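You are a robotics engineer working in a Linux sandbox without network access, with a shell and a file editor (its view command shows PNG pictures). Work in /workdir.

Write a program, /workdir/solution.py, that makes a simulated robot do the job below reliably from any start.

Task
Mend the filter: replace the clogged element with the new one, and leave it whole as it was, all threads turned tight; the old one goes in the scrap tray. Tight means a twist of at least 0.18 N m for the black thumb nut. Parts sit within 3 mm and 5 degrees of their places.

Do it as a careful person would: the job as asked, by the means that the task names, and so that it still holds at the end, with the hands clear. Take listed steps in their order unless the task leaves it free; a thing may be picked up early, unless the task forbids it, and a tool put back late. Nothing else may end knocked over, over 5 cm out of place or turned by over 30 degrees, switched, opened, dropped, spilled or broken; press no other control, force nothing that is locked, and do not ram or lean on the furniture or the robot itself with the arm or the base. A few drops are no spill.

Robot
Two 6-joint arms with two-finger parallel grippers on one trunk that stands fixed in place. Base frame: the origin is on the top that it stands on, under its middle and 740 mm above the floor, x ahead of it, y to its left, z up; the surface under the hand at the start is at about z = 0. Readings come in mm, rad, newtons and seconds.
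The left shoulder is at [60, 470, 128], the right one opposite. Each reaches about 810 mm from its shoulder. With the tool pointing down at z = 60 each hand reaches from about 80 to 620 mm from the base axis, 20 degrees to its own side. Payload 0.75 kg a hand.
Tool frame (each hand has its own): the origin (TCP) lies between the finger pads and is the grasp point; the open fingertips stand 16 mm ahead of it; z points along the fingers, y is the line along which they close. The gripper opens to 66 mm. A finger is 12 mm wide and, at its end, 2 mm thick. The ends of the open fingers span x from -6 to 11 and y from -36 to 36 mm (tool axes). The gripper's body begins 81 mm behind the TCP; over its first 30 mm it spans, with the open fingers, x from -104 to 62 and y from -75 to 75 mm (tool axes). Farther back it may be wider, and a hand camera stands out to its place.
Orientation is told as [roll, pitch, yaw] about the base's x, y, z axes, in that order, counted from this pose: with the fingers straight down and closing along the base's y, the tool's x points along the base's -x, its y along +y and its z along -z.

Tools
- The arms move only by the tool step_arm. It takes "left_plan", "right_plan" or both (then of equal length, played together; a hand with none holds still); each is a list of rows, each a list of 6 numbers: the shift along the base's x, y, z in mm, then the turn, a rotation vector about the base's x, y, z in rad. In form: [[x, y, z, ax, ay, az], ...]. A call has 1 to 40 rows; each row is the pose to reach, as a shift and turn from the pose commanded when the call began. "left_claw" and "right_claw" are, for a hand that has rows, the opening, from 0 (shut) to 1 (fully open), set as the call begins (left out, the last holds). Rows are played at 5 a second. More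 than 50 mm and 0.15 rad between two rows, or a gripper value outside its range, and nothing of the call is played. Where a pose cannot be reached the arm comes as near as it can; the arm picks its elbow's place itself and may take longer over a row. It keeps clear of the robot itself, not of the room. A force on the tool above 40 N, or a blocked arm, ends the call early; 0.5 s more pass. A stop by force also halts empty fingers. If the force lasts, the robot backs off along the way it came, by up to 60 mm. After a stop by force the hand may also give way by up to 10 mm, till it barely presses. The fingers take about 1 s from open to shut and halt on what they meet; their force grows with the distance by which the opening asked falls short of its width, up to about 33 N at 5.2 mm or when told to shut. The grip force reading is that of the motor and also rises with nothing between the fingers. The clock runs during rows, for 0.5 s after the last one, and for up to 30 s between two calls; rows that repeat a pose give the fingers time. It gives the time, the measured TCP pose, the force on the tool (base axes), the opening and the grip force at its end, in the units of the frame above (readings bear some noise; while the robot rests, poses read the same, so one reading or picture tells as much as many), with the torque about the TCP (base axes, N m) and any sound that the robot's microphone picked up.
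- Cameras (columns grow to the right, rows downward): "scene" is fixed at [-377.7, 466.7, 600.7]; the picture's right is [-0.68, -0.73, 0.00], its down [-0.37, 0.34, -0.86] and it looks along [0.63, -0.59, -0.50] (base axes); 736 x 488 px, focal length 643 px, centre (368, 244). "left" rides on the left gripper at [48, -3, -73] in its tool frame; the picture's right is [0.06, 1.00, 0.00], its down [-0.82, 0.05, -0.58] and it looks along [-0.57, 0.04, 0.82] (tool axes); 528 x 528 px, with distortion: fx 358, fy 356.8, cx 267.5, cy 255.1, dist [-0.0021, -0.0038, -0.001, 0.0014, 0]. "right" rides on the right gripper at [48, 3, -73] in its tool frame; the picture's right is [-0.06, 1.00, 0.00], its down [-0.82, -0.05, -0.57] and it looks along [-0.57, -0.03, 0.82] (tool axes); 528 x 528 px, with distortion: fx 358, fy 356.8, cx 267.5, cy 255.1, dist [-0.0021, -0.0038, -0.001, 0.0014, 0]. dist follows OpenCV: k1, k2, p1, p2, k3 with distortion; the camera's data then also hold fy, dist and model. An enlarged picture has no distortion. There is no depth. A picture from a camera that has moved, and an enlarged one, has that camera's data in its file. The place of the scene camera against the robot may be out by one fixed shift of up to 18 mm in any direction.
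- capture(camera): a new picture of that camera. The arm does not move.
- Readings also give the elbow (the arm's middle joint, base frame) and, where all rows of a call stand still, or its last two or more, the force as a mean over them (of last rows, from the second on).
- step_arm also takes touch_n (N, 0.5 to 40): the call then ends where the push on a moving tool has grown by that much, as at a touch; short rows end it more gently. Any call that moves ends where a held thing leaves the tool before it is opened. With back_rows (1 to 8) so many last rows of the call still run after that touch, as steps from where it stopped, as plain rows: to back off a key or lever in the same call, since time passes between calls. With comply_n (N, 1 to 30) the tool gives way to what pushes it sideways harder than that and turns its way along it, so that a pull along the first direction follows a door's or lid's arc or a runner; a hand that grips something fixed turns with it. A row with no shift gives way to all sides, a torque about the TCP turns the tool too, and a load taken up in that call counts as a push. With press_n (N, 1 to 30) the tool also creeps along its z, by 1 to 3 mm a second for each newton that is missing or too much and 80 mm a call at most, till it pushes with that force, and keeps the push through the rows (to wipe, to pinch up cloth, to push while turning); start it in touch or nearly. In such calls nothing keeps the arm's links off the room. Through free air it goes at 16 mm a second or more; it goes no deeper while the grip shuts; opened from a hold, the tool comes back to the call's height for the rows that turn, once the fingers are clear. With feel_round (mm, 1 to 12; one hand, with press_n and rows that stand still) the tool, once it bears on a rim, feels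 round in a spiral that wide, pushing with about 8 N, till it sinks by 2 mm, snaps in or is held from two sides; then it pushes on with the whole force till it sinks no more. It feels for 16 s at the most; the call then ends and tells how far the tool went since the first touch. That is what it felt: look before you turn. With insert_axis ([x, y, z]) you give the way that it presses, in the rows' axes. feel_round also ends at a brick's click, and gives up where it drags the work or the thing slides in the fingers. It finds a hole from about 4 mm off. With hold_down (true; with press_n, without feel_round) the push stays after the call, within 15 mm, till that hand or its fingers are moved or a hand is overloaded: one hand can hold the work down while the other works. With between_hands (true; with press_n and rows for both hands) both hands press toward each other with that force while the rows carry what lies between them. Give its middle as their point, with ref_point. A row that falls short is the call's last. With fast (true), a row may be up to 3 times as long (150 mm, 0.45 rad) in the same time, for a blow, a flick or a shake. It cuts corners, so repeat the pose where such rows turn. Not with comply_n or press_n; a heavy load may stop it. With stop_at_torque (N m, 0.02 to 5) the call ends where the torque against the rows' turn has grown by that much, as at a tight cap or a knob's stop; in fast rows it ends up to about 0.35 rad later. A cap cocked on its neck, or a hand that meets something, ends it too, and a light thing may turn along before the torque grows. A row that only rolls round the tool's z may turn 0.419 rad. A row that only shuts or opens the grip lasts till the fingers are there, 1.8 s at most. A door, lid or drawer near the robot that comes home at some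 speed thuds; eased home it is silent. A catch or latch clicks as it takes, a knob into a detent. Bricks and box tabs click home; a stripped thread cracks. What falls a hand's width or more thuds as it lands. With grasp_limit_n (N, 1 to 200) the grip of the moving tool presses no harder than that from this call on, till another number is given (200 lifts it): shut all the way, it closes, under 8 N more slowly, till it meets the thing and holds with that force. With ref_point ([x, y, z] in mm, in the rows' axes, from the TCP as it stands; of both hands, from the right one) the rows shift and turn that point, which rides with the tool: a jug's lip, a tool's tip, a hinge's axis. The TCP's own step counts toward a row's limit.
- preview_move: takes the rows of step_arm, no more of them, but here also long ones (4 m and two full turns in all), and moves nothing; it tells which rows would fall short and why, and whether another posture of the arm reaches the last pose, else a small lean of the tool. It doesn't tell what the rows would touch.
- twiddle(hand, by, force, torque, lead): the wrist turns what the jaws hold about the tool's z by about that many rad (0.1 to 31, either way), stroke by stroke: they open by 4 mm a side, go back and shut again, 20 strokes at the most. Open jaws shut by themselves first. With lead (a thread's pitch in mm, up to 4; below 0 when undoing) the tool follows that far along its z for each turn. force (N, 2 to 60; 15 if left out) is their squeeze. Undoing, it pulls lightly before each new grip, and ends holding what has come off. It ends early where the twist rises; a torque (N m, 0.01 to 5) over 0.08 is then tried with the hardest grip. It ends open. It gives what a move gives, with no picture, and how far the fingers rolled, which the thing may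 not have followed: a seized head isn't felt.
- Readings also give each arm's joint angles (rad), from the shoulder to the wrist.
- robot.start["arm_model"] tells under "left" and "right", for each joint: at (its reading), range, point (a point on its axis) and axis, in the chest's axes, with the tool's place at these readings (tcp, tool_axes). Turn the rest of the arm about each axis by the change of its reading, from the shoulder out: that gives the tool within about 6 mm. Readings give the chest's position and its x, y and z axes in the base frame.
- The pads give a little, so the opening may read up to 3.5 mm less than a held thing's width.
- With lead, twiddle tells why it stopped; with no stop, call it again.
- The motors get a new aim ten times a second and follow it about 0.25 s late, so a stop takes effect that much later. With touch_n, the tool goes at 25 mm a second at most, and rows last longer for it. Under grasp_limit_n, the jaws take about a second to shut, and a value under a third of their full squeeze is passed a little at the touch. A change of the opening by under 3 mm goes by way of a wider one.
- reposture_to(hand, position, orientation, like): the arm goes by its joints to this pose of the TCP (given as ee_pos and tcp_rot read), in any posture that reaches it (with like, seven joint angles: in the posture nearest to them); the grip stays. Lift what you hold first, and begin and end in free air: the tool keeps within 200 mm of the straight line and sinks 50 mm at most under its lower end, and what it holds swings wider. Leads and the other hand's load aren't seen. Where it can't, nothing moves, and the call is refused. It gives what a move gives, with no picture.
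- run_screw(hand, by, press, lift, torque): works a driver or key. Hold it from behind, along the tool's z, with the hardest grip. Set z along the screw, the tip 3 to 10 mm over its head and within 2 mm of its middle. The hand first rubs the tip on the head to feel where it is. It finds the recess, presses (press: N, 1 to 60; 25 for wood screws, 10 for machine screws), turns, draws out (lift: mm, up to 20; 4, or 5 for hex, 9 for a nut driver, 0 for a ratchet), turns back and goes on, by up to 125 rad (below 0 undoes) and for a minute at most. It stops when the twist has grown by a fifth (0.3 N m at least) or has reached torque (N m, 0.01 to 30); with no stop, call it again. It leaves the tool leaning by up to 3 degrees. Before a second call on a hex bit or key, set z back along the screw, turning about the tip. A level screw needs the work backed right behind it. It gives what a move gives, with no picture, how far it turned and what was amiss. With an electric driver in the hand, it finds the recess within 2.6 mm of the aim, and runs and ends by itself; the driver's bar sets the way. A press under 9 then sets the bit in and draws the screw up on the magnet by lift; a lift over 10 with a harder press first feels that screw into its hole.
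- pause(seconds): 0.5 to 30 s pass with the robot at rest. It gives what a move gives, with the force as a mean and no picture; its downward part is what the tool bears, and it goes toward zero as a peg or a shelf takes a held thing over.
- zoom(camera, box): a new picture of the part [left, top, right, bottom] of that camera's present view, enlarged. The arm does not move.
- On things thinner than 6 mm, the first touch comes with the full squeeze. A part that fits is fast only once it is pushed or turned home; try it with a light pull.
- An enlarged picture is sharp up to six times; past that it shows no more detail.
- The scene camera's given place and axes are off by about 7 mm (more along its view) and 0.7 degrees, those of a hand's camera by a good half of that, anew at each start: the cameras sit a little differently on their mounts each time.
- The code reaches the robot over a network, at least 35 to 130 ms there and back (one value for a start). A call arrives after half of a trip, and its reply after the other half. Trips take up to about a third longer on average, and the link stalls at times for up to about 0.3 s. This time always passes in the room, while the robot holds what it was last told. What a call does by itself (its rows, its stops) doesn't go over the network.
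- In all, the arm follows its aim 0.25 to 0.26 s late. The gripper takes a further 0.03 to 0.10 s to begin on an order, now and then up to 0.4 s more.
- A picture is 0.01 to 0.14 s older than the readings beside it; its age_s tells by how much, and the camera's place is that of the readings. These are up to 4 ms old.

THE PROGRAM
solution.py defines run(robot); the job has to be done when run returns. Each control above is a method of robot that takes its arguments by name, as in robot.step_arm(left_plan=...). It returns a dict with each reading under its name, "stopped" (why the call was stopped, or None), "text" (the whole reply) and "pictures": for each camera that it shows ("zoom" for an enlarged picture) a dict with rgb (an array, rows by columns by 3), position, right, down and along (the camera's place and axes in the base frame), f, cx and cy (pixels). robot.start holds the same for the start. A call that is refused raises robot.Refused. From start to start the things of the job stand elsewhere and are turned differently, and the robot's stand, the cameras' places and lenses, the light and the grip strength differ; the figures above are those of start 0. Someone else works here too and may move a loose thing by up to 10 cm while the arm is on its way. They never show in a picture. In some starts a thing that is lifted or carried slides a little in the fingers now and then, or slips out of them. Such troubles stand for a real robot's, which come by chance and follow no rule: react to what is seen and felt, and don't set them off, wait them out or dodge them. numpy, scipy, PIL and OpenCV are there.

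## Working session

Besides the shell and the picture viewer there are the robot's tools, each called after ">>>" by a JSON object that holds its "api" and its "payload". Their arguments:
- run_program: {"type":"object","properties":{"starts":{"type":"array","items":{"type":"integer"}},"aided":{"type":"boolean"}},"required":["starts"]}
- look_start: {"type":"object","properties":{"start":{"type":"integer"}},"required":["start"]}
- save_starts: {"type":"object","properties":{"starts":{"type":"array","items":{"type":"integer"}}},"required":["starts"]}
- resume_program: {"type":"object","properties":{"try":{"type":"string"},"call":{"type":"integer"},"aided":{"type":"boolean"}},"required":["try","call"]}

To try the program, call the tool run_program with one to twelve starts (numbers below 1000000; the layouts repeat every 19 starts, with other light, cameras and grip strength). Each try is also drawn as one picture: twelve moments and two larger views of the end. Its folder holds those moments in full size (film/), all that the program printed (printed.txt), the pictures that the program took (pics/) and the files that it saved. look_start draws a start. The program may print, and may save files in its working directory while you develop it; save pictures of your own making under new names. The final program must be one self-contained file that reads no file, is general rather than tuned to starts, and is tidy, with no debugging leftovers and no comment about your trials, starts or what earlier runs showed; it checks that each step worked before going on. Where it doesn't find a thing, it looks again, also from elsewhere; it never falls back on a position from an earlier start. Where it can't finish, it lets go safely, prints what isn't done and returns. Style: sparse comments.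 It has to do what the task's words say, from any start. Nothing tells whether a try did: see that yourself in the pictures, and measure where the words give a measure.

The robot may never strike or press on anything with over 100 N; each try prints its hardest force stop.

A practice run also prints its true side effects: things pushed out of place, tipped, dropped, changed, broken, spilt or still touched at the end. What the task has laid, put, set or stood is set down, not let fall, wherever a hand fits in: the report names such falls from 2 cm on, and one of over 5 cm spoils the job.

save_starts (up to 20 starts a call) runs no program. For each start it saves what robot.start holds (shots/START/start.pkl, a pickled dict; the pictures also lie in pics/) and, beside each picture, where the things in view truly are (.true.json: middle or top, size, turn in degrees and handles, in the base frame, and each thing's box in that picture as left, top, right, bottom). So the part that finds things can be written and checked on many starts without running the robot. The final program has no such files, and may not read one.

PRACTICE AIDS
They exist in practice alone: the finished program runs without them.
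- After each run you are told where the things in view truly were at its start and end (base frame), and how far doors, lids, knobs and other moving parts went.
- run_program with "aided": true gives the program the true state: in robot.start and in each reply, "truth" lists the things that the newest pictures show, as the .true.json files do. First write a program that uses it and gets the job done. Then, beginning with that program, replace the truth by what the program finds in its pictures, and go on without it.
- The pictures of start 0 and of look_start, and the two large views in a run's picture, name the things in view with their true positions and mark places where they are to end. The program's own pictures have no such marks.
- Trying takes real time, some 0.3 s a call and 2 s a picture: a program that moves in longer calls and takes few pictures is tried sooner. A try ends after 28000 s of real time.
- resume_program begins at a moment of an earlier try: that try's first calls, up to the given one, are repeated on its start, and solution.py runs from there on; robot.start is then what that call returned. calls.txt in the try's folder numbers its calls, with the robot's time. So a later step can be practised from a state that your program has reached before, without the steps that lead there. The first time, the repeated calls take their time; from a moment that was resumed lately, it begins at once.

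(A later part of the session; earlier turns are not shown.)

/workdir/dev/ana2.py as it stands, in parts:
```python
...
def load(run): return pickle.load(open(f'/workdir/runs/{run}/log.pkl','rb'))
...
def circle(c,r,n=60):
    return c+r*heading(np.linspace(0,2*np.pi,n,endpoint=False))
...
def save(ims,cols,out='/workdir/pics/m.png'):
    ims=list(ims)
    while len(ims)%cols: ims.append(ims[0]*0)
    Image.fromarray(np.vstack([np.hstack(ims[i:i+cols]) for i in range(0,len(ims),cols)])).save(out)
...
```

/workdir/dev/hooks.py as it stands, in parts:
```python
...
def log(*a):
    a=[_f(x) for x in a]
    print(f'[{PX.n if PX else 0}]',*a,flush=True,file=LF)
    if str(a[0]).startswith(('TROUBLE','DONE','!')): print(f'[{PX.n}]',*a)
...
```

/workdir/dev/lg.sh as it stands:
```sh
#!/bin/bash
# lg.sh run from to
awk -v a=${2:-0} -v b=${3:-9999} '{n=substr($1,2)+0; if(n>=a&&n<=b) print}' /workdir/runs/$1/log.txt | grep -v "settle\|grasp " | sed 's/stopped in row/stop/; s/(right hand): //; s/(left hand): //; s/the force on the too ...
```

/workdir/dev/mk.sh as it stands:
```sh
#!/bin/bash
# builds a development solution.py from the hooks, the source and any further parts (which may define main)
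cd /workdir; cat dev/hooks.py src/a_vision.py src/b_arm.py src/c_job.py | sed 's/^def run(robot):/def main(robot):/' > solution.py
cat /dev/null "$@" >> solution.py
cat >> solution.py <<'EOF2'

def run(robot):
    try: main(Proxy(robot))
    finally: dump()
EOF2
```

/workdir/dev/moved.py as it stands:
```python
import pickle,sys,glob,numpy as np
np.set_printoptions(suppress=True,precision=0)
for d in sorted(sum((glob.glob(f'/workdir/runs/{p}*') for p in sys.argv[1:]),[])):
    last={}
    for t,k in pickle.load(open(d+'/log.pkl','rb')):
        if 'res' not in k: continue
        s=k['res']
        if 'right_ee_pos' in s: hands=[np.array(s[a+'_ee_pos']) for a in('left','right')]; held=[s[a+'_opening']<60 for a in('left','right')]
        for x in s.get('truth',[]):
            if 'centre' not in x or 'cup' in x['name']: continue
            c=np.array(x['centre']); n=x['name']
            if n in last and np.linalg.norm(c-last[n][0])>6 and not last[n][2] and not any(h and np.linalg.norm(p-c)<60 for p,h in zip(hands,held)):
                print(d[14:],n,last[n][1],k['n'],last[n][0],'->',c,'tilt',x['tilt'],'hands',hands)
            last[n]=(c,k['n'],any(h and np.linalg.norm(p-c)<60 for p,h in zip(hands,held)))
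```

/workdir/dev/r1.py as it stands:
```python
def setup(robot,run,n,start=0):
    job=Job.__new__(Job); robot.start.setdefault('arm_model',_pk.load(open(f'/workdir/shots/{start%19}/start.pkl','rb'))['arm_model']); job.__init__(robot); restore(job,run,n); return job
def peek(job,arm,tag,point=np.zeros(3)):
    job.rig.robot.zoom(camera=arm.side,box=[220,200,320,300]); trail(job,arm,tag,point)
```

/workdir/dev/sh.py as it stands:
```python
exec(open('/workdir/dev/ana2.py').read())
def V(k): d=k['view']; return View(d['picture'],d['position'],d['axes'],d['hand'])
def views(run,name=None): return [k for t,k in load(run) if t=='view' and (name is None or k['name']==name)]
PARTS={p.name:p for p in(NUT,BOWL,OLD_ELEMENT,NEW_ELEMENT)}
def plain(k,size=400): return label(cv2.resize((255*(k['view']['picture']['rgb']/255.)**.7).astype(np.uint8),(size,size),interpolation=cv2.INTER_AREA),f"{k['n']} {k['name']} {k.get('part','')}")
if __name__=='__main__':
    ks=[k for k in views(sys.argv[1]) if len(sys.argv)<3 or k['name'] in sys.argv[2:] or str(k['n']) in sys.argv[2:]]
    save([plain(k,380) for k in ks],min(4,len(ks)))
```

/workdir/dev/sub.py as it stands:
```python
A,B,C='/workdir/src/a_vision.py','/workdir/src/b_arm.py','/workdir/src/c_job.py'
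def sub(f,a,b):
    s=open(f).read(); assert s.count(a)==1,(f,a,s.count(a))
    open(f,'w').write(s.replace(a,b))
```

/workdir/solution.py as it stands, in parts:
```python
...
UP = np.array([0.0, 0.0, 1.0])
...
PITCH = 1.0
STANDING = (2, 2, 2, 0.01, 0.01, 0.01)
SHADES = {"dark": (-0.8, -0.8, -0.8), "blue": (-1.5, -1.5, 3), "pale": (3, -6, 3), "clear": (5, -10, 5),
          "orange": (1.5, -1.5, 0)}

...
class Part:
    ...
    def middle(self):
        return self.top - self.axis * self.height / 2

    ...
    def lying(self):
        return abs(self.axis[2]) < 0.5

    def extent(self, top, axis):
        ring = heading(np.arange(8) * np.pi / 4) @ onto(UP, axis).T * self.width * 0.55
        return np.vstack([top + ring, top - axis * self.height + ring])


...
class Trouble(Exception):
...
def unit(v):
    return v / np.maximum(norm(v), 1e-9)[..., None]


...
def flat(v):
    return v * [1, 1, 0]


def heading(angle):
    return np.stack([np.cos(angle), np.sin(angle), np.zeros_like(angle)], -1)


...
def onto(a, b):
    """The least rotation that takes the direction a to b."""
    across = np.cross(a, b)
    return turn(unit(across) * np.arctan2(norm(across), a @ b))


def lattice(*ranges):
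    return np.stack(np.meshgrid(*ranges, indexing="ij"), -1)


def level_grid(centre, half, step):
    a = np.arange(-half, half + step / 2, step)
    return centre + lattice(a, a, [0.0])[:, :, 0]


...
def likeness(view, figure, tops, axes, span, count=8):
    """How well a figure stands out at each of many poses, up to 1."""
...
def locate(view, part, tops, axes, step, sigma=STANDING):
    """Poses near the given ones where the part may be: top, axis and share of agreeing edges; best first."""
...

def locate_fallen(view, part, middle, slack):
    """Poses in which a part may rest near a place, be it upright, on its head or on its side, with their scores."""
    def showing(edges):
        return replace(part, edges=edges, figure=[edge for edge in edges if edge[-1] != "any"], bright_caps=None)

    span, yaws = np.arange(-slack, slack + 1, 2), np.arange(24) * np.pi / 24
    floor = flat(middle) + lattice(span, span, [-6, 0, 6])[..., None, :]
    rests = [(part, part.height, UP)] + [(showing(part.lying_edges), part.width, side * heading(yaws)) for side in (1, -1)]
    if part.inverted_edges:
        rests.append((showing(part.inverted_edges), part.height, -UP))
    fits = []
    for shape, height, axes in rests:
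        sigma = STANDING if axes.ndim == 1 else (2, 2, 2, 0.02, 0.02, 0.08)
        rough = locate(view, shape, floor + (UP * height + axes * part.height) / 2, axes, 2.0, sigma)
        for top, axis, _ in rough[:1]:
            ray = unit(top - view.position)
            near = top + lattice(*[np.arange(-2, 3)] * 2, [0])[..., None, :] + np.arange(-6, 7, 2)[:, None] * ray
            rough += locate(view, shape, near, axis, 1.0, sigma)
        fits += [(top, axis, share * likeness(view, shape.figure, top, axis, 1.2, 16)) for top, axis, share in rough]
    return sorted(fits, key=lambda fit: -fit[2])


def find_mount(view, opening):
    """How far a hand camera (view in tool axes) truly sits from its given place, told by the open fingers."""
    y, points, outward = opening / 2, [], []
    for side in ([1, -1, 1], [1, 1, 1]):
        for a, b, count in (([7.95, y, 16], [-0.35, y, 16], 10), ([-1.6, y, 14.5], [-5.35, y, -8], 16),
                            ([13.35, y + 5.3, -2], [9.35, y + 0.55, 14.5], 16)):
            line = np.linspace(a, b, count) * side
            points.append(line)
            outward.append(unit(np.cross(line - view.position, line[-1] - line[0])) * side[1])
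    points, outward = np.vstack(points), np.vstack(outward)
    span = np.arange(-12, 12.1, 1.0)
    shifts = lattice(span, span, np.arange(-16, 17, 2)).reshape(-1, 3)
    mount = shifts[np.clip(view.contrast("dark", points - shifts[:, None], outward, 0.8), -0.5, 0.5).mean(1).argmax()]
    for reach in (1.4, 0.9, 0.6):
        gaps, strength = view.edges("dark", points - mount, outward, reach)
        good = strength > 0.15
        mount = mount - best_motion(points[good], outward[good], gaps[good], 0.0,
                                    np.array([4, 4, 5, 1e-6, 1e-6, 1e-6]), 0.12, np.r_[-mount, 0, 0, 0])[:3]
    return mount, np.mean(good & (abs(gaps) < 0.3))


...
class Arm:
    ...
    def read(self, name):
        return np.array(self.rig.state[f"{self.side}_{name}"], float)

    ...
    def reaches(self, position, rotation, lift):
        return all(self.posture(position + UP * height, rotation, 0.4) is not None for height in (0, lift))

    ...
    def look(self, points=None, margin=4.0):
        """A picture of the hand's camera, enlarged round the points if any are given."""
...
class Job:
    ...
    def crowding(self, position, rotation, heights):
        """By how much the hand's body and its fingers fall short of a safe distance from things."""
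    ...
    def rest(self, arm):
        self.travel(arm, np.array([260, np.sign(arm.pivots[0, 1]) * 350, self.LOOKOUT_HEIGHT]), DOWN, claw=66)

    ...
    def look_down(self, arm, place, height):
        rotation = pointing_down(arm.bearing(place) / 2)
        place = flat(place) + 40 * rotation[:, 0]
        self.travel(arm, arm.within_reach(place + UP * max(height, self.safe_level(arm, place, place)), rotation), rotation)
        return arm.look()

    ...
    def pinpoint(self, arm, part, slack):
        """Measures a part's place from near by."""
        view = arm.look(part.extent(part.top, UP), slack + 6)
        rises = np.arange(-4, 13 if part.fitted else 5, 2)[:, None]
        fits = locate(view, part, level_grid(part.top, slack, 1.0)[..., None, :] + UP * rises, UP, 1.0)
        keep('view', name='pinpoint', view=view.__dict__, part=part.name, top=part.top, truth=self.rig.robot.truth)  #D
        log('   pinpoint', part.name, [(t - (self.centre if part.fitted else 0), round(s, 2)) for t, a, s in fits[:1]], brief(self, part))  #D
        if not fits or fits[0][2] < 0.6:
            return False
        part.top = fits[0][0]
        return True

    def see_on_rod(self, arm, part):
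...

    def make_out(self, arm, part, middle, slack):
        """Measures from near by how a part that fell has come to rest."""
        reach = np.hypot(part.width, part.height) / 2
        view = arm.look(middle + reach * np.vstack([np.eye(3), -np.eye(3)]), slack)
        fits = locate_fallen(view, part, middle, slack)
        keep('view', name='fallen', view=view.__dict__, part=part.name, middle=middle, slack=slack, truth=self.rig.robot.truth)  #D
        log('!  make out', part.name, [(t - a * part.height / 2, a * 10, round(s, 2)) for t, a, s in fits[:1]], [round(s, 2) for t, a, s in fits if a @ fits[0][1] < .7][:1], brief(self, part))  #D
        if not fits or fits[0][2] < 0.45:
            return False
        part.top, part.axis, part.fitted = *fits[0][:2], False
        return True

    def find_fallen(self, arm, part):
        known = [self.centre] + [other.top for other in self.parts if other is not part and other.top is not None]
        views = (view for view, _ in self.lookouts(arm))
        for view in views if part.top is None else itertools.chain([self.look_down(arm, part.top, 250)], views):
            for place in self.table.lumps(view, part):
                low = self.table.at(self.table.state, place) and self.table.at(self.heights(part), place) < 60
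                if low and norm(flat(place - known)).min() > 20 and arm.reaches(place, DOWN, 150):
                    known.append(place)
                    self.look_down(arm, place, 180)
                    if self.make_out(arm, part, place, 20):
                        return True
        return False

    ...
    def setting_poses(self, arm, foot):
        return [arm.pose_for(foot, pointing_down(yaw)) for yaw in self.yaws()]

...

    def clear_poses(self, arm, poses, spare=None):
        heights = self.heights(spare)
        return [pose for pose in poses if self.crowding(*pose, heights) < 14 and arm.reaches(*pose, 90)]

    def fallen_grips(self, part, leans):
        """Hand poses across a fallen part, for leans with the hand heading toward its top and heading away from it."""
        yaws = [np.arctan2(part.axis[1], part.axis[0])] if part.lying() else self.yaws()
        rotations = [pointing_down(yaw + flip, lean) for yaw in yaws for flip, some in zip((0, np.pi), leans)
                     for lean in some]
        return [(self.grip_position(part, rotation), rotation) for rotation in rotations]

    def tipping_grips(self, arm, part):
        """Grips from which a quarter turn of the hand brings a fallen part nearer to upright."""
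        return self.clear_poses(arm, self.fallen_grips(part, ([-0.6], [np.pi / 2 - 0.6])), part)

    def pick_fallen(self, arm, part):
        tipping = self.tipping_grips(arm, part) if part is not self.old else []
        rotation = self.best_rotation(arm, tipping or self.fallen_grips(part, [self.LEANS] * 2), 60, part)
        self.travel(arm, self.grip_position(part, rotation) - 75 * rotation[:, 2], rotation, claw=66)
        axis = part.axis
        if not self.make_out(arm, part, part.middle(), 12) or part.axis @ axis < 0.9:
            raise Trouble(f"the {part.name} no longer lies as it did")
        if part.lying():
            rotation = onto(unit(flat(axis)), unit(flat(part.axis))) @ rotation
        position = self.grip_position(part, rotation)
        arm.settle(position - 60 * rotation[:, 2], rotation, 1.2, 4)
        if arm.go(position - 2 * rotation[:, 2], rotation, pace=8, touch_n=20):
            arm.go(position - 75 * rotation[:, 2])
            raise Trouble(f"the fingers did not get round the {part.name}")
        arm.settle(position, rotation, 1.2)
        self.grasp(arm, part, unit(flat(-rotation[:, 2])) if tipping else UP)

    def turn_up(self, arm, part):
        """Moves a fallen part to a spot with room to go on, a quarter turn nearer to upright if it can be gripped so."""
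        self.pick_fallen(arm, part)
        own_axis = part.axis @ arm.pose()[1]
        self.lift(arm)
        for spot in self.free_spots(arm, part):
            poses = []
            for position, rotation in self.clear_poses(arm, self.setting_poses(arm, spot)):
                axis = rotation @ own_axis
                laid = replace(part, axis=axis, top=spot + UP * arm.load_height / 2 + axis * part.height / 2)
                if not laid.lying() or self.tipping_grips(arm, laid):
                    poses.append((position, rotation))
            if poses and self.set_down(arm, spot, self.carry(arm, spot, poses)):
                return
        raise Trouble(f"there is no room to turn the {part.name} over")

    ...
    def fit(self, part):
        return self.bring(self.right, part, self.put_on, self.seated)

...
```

```bash
cd /workdir; python3 - <<'EOT'
exec(open('/workdir/dev/sub.py').read())
sub(A,'''    def extent(self, top, axis):''','''    def resting(self, axis):
        """The part as it looks with its axis so."""
        if axis[2] > 0.9:
            return self
        edges = self.inverted_edges if axis[2] < -0.5 else self.lying_edges
        return replace(self, edges=edges, figure=[edge for edge in edges if edge[-1] != "any"], bright_caps=None)

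    def extent(self, top, axis):''')
s=open(A).read()
i,j=s.index("def locate_fallen("),s.index("def find_mount(")
s=s[:i]+'''def locate_fallen(view, part, middle, slack):
    """Poses in which a part may rest near a place, be it upright, on its side or on its head, with their scores."""
    span, sideways = np.arange(-slack, slack + 1, 2), heading(np.arange(24) * np.pi / 24)
    floor, fits = flat(middle) + lattice(span, span, [-6, 0, 6])[..., None, :], []
    rests = [(UP[None], part.height, STANDING), (sideways, part.width, LYING)]
    if part.inverted_edges:
        rests += [(-sideways, part.width, LYING), (-UP[None], part.height, STANDING)]
    for axes, height, sigma in rests:
        shape = part.resting(axes[0])
        poses = locate(view, shape, floor + (UP * height + axes * part.height) / 2, axes, 2.0, sigma)
        for top, axis, _ in poses[:1]:
            depths = np.arange(-6, 7, 2)[:, None] * unit(top - view.position)
            poses += locate(view, shape, level_grid(top, 2, 1.0)[..., None, :] + depths, axis, 1.0, sigma)
        fits += [(top, axis, share * likeness(view, shape.figure, top, axis, 1.2, 16)) for top, axis, share in poses]
    return sorted(fits, key=lambda fit: -fit[2])


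'''+s[j:]
open(A,'w').write(s)
sub(A,"STANDING = (2, 2, 2, 0.01, 0.01, 0.01)\n","STANDING = (2, 2, 2, 0.01, 0.01, 0.01)\nLYING = (2, 2, 2, 0.02, 0.02, 0.08)\n")
sub(C,'''        view = arm.look(part.extent(part.top, UP), slack + 6)
        rises = np.arange(-4, 13 if part.fitted else 5, 2)[:, None]
        fits = locate(view, part, level_grid(part.top, slack, 1.0)[..., None, :] + UP * rises, UP, 1.0)
''','''        view = arm.look(part.extent(part.top, part.axis), slack + 6)
        rises = np.arange(-6, 13 if part.fitted else 7, 2)[:, None]
        tops = level_grid(part.top, slack, 1.0)[..., None, :] + UP * rises
        fits = locate(view, part.resting(part.axis), tops, part.axis, 1.0, LYING if part.lying() else STANDING)
''')
sub(C,'''        part.top = fits[0][0]
        return True
''','''        part.top, part.axis = fits[0][0], fits[0][1] if part.lying() else part.axis
        return True
''')
sub(C,"        part.top, part.axis, part.fitted = *fits[0][:2], False\n","        top, axis, _ = fits[0]\n        part.top, part.axis, part.fitted = top, axis if abs(axis[2]) < 0.5 else UP * np.sign(axis[2]), False\n")
sub(C,"    def make_out(self, arm, part, middle, slack):\n        \"\"\"Measures from near by how a part that fell has come to rest.\"\"\"\n","    def make_out(self, arm, part, middle, slack=20):\n        \"\"\"Measures from near by how a part that fell has come to rest.\"\"\"\n        self.look_down(arm, middle, 180)\n")
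sub(C,"                    self.look_down(arm, place, 180)\n                    if self.make_out(arm, part, place, 20):","                    if self.make_out(arm, part, place):")
sub(C,'''        axis = part.axis
        if not self.make_out(arm, part, part.middle(), 12) or part.axis @ axis < 0.9:
            raise Trouble(f"the {part.name} no longer lies as it did")
        if part.lying():
            rotation = onto(unit(flat(axis)), unit(flat(part.axis))) @ rotation
''','''        if not self.pinpoint(arm, part, 12):
            raise Trouble(f"the {part.name} no longer lies as it did")
        rotation = onto(rotation[:, 1], unit(flat(rotation[:, 1] - part.axis * (rotation[:, 1] @ part.axis)))) @ rotation
''')
sub(C,'''    def clear_poses(self, arm, poses, spare=None):
        heights = self.heights(spare)
        return [pose for pose in poses if self.crowding(*pose, heights) < 14 and arm.reaches(*pose, 90)]
''','''    def clear_poses(self, arm, poses, leeway, spare=None):
        heights = self.heights(spare)
        return [pose for pose in poses if self.crowding(*pose, heights) < leeway and arm.reaches(*pose, 90)]
''')
sub(C,'''        yaws = [np.arctan2(part.axis[1], part.axis[0])] if part.lying() else self.yaws()
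''','''        ends = [part.axis] if part.inverted_edges else [part.axis, -part.axis]
        yaws = [np.arctan2(y, x) for x, y, _ in ends] if part.lying() else self.yaws()
''')
sub(C,"    def tipping_grips(self, arm, part):","    def tipping_grips(self, arm, part, leeway):")
sub(C,"[np.pi / 2 - 0.6])), part)","[np.pi / 2 - 0.6])), leeway, part)")
sub(C,"self.tipping_grips(arm, part) if part","self.tipping_grips(arm, part, 16) if part")
sub(C,"self.tipping_grips(arm, laid)","self.tipping_grips(arm, laid, 3)")
sub(C,"self.clear_poses(arm, self.setting_poses(arm, spot))","self.clear_poses(arm, self.setting_poses(arm, spot), 10)")
EOT
cat > dev/cfg.py <<'EOT'
RUN=('028_start64',113,64); DROPS=[('new',0.3,0,0),('bowl',-.5,1,1)]
EOT
cat > dev/mkd.sh <<'EOT'
cd /workdir; dev/mk.sh dev/r1.py dev/drop.py dev/cfg.py; sed -i 's/patience = 14/patience = 8/' solution.py
EOT
chmod +x dev/mkd.sh; dev/mkd.sh
```

```text
(no output)
```

>>> {"api": "resume_program", "payload": {"try": "028_start64", "call": 113, "aided": true}}

```text
start 64: the program ran to its end; ended at 395 s after 92 calls; force stops 0; side effects: none; picture: runs/036_start64/film.png
truly, at the start (base frame, mm): element middle [129.0, -159.0, 28.0], turned 80.0 degrees; clear filter bowl middle [155.0, -60.0, 80.0], turned -90.0 degrees; black thumb nut middle [155.0, -60.0, 126.0], turned -90.0 degrees; clogged element middle [155.0, -60.0, 79.0], turned -90.0 degrees; scrap tray top [116.0, 133.0, 4.0], turned -90.0 degrees; filter leaflet middle [469.0, -97.0, 133.0], turned -106.0 degrees; scrap tray middle [116.0, 133.0, 18.0], turned -90.0 degrees
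truly, at the end (base frame, mm): element middle [426.0, -374.0, 28.0], turned -159.0 degrees; clear filter bowl middle [199.0, -244.0, 36.0], turned -90.0 degrees; black thumb nut middle [256.0, -154.0, 10.0], turned -105.0 degrees; clogged element middle [155.0, -60.0, 79.0], turned -90.0 degrees; scrap tray top [116.0, 133.0, 4.0], turned -90.0 degrees; small yellow-capped cup middle [361.0, 510.0, 79.0], turned 169.0 degrees; medium yellow-capped cup middle [333.0, 575.0, 84.0], turned 95.0 degrees; filter leaflet middle [506.0, -99.0, 133.0], turned -97.0 degrees; scrap tray middle [116.0, 133.0, 18.0], turned -90.0 degrees
[133] ! dropped new element T[279 -62  20] tilt 90 yaw 104.0
[139] !  make out new element [277.6 -54.3 21.2] [9.6 2.7 -0.1] 0.62  T[279 -62  20] tilt 90 yaw 104.0
[167] !  make out new element [424.0 -370.4 24.1] [10.0 0.3 -0.1] 0.62 0.56 T[ 422 -373   20] tilt 90 yaw 90.0
[188] ! trouble a move leads out of the right arm's reach
Looking again: a move leads out of the right arm's reach.
[195] ! trouble row 1 steps farther than a row can; nothing moved
Looking again: row 1 steps farther than a row can; nothing moved.
[201] ! trouble row 1 steps farther than a row can; nothing moved
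Looking again: row 1 steps farther than a row can; nothing moved.
[203] ! result False new element T[ 426 -374   28] tilt 0 yaw -159.0 t 395.30
```

```bash
cd /workdir; dev/lg.sh 036_start64 139 203 | grep -v ">> step_arm {.*} -> None\|reposture" | cut -c1-150 | head -50; python3 dev/moved.py 036 | head -8
```

```text
[139] ! make out new element [277.6 -54.3 21.2] [9.6 2.7 -0.1] 0.62 T[279 -62 20] tilt 90 yaw 104.0
[139] rotation [15.9 -0.0] 0.00
[142] pinpoint new element [305.3 -48.1 19.1] 0.81 T[279 -62 20] tilt 90 yaw 104.0
[152] spot [295.0 -55.0 0.0] 60.00 0.00
[152] spot [295.0 -15.0 0.0] 62.00 0.00
[152] spot [425.0 -370.0 0.0] 62.00 0.00
[152] rotation [1.5 -0.1] 0.00
[157] >> step_arm {'touch_n': 8} -> stop 10 touch
[158] down [-0.4 -0.6 1.3] T[ 422 -373 20] tilt 90 yaw 89.0
[164] lumps [405.0 -190.0 19.5] 0.44 [410.0 -275.0 19.5] 0.40 [425.0 -370.0 19.5] 0.58 [550.0 -295.0 19.5] 0.39 [575.0 -210.0 19.5] 0.35 [700.0 -100.0
[167] ! make out new element [424.0 -370.4 24.1] [10.0 0.3 -0.1] 0.62 0.56 T[ 422 -373 20] tilt 90 yaw 90.0
[167] rotation [-178.4 -34.4] 0.00
[171] pinpoint new element [454.4 -368.7 25.0] 0.82 T[ 422 -373 20] tilt 90 yaw 90.0
[177] spot [295.0 -55.0 0.0] 60.00 0.00
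[177] spot [295.0 -15.0 0.0] 62.00 0.00
[177] spot [425.0 -370.0 0.0] 62.00 0.00
[177] rotation [16.6 55.7] 0.00
[183] >> step_arm {'touch_n': 8} -> stop 11 touch
[184] down [2.1 -2.4 0.6] T[ 426 -374 28] tilt 0 yaw -159.0
[188] ! trouble a move leads out of the right arm's reach
[195] lumps [520.0 -295.0 19.5] 0.41 [560.0 -300.0 19.5] 0.41 [700.0 -400.0 19.5] 0.51 [700.0 145.0 19.5] 0.40
[195] ! trouble row 1 steps farther than a row can; nothing moved
[201] lumps [525.0 -295.0 19.5] 0.41 [525.0 -110.0 19.5] 0.30 [560.0 -300.0 19.5] 0.41 [670.0 35.0 19.5] 0.38 [700.0 -415.0 19.5] 0.46
[201] ! trouble row 1 steps farther than a row can; nothing moved
[203] ! result False new element T[ 426 -374 28] tilt 0 yaw -159.0 t 395.30
036_start64 filter leaflet 153 154 [469. -97. 133.] -> [ 477. -100.  133.] tilt 0 hands [array([257., 351., 284.]), array([ 422., -372.,  188.])]
036_start64 filter leaflet 155 156 [ 479. -100.  133.] -> [502. -99. 133.] tilt 0 hands [array([257., 351., 284.]), array([ 422., -371.,   38.])]
```

View /workdir/runs/036_start64/film.png

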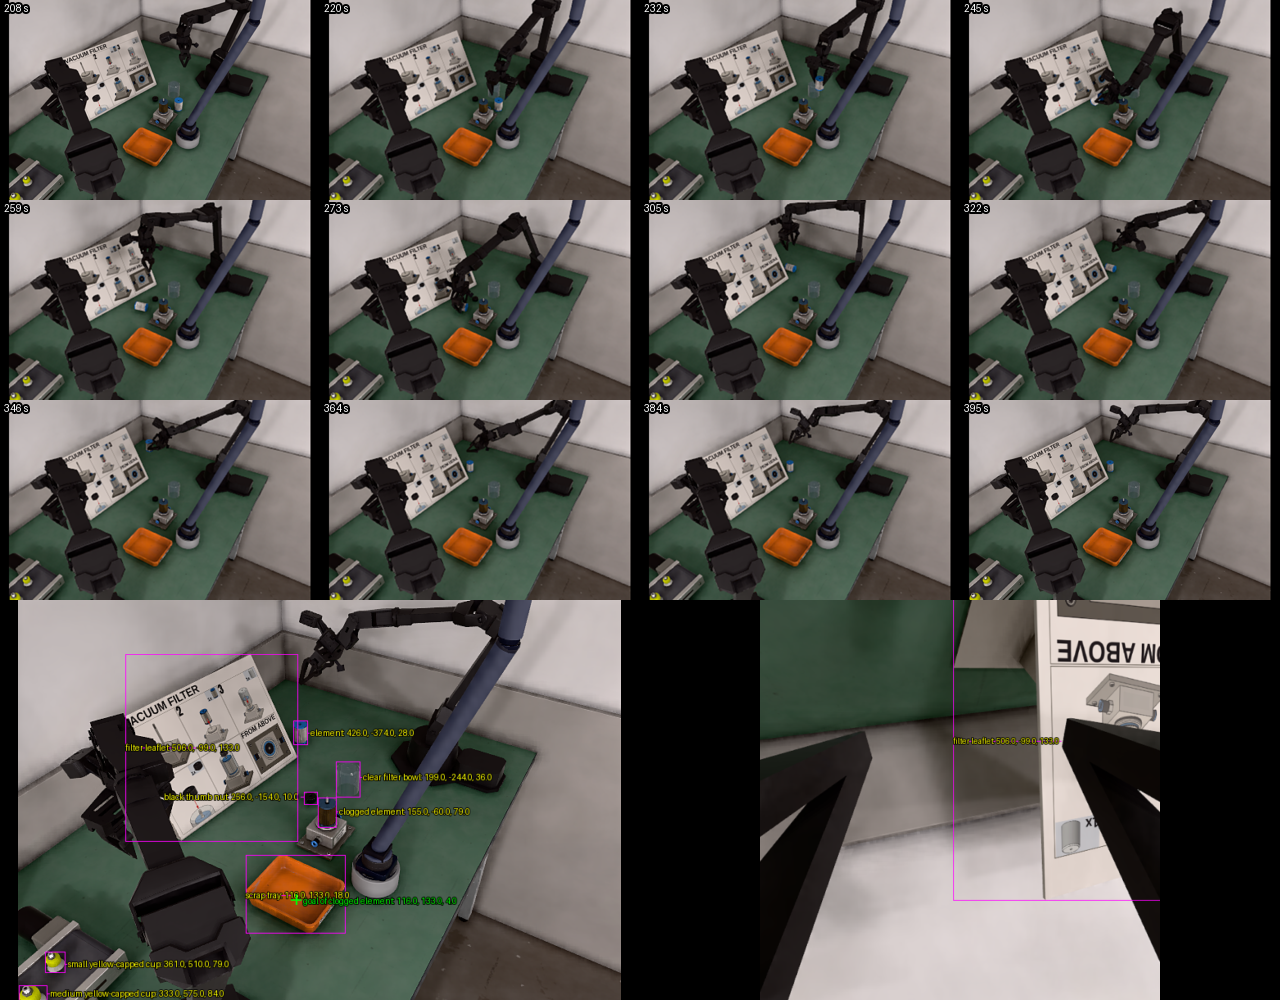

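```bash
cd /workdir; cat > dev/t64.py <<'EOT'
import sys; run=sys.argv[1]; sys.argv=sys.argv[:1]
exec(open('/workdir/dev/sh.py').read().split("if __name__")[0])
for t,k in load('036_start64'):
    if 'res' in k and 183<=k['n']<=197 and 'right_ee_pos' in k['res']:
        r=k['res']; print(k['n'],t[:6],r['right_ee_pos'],r['right_tcp_rot'],r['right_joint angles'],len(k['args'].get('right_plan',[])),np.round(k['args'].get('right_plan',[[0]])[-1],2))
st=[k for t,k in load(run) if t=='snap'][2]['st']; s=st['table']
rel=np.clip(7*(ndimage.distance_transform_edt(s<0,(1,6))-1),0,265)
im=np.zeros(s.shape+(3,),np.uint8); im[s==1]=(60,140,60); im[s<0]=np.stack([80+rel*.65,80+rel*.65,80+0*rel],-1)[s<0]
im=cv2.resize(im,None,fx=4,fy=4,interpolation=cv2.INTER_NEAREST)
P=lambda x,y:(int((y+450)/5*4+2),int((x+200)/5*4+2))
c,a=np.array([469,-97]),np.radians(-106); u=np.array([np.cos(a),np.sin(a)]); v=np.array([-u[1],u[0]])
cv2.polylines(im,[np.array([P(*(c+i*210*u+j*96*v)) for i,j in((1,1),(1,-1),(-1,-1),(-1,1))])],True,(255,0,0))
cv2.circle(im,P(425,-370),4,(255,255,255)); cv2.circle(im,P(0,0),4,(255,255,255))
Image.fromarray(im).save('/workdir/pics/m.png')
EOT
python3 dev/t64.py 028_start64
```

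```text
183 step_a [415.9, -364.0, 33.0] [-0.051, -1.005, 0.382] [0.264, 0.113, 0.0, 2.655, -0.084, -0.632, 0.002] 16 [ -0.43   4.36 -24.94   0.01  -0.01   0.01]
184 repost [416.0, -364.1, 33.1] [-0.056, -1.002, 0.388] [0.264, 0.112, 0.0, 2.653, -0.08, -0.627, -0.002] 0 [0]
185 step_a [415.9, -363.2, 33.5] [-0.047, -1.004, 0.382] [0.264, 0.112, 0.0, 2.653, -0.089, -0.627, 0.007] 3 [0. 0. 0. 0. 0. 0.]
186 step_a [417.1, -365.1, 83.2] [-0.07, -1.009, 0.391] [0.267, -0.106, 0.0, 2.621, -0.093, -0.386, 0.019] 5 [ 1.9  -0.4  53.38 -0.   -0.02 -0.  ]
187 step_a [417.8, -364.5, 84.6] [-0.073, -1.016, 0.398] [0.267, -0.106, 0.0, 2.621, -0.096, -0.391, 0.019] 2 [ 0.48 -1.31  0.09 -0.   -0.   -0.01]
188 step_a [415.6, -364.1, 155.2] [-0.058, -1.003, 0.388] [0.265, -0.347, 0.0, 2.512, -1.035, -0.052, 0.967] 5 [-7.97 -0.88 73.62 -0.02  0.05  0.01]
189 repost [415.8, -364.5, 155.5] [-0.056, -1.005, 0.384] [0.264, -0.347, 0.0, 2.512, -1.042, -0.052, 0.976] 0 [0]
190 repost [415.5, -364.4, 155.2] [-0.057, -1.004, 0.388] [0.264, -0.347, 0.0, 2.512, -1.072, -0.051, 1.004] 0 [0]
191 step_a [410.3, -368.1, 150.1] [-0.054, -0.953, 0.382] [0.258, -0.356, 0.0, 2.506, -2.276, -0.061, 2.204] 40 [-4.2  -2.9  -1.84 -0.02  0.04 -0.01]
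192 step_a [411.4, -366.0, 158.9] [-0.058, -0.976, 0.386] [0.265, -0.374, 0.0, 2.499, -2.328, -0.059, 2.262] 10 [ 1.12  1.76  7.9   0.   -0.02  0.  ]
193 step_a [411.1, -372.0, 161.1] [-0.078, -0.97, 0.382] [0.26, -0.386, 0.0, 2.498, -2.787, -0.063, 2.719] 40 [-22.32 -17.79  53.82  -0.37   0.56  -0.36]
194 step_a [395.1, -370.0, 193.0] [0.332, -0.614, 0.077] [0.115, -0.379, 0.0, 2.224, -2.669, -0.73, 2.808] 28 [-15.77   0.43  27.37   0.2    0.43  -0.  ]
196 repost [394.9, -370.3, 192.9] [0.33, -0.611, 0.077] [0.115, -0.379, 0.0, 2.224, -2.672, -0.733, 2.812] 0 [0]
197 repost [394.9, -370.3, 192.9] [0.33, -0.613, 0.079] [0.115, -0.379, 0.0, 2.224, -2.672, -0.733, 2.812] 0 [0]
```

View /workdir/pics/m.png

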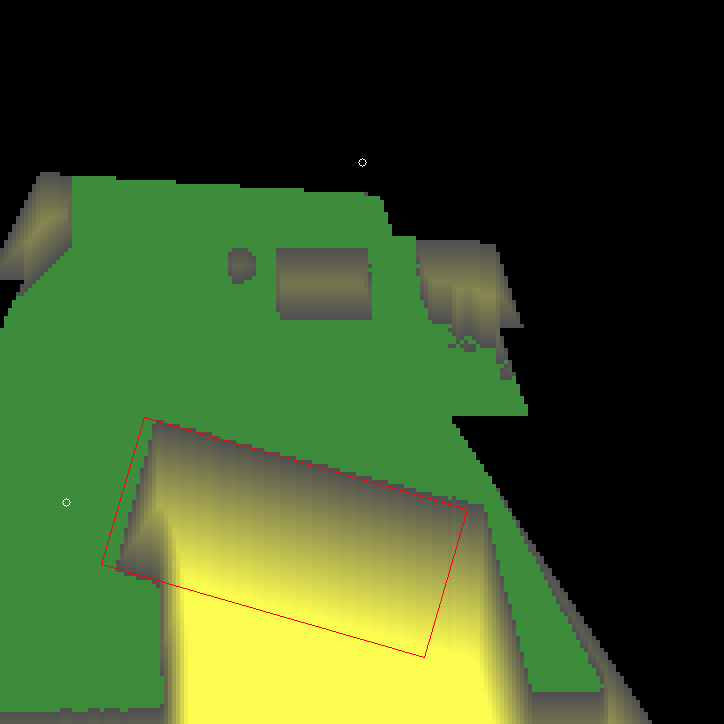

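```bash
cd /workdir; python3 - <<'EOT'
import pickle,glob,numpy as np
o=[]
for d in sorted(glob.glob('runs/02[678]_*')+glob.glob('runs/035*')):
    L=pickle.load(open(d+'/log.pkl','rb'))
    q=np.array([[k['res'][s+'_joint angles'] for s in('right','left')] for t,k in L if t=='step_arm'])
    o.append(f"{d[13:]}:{q[:,0,5].min():.2f}/{q[:,1,5].min():.2f}/{abs(q[:,:,4]).max():.1f}")
print(' '.join(o))
EOT
```

```text
t21:0.91/0.73/0.1 t24:0.90/0.59/0.1 t27:0.78/0.94/0.1 t30:0.89/0.54/0.2 t33:0.90/0.87/0.0 t36:0.88/0.90/0.0 t39:0.85/0.93/0.1 t42:0.90/0.98/0.1 t45:0.62/0.88/0.3 t48:0.91/0.90/0.0 t51:0.84/0.88/0.1 t54:0.93/0.96/0.0 t61:0.89/0.95/0.1 t62:0.91/0.57/0.1 t64:0.87/0.89/0.1 t65:0.85/0.96/0.1 t67:0.92/0.91/0.1 t68:1.31/1.77/0.0 t70:0.89/0.88/0.2 t71:0.90/0.88/0.0 t73:0.93/0.96/0.0 t74:0.87/0.90/0.0 t76:0.91/0.91/0.1 t82:0.87/1.25/0.2 t120:0.89/1.76/0.2 t121:0.84/1.76/0.0 t122:0.88/0.97/0.1 t123:0.88/0.57/0.4 t124:0.90/0.90/0.0 t125:0.90/0.52/0.2 t126:0.88/0.92/0.1 t127:0.85/0.89/0.1 t64:0.65/0.91/0.2 t65:0.84/0.97/0.1 t68:0.88/0.52/0.2 t74:0.87/0.91/0.1 t64:0.33/1.76/2.2
```

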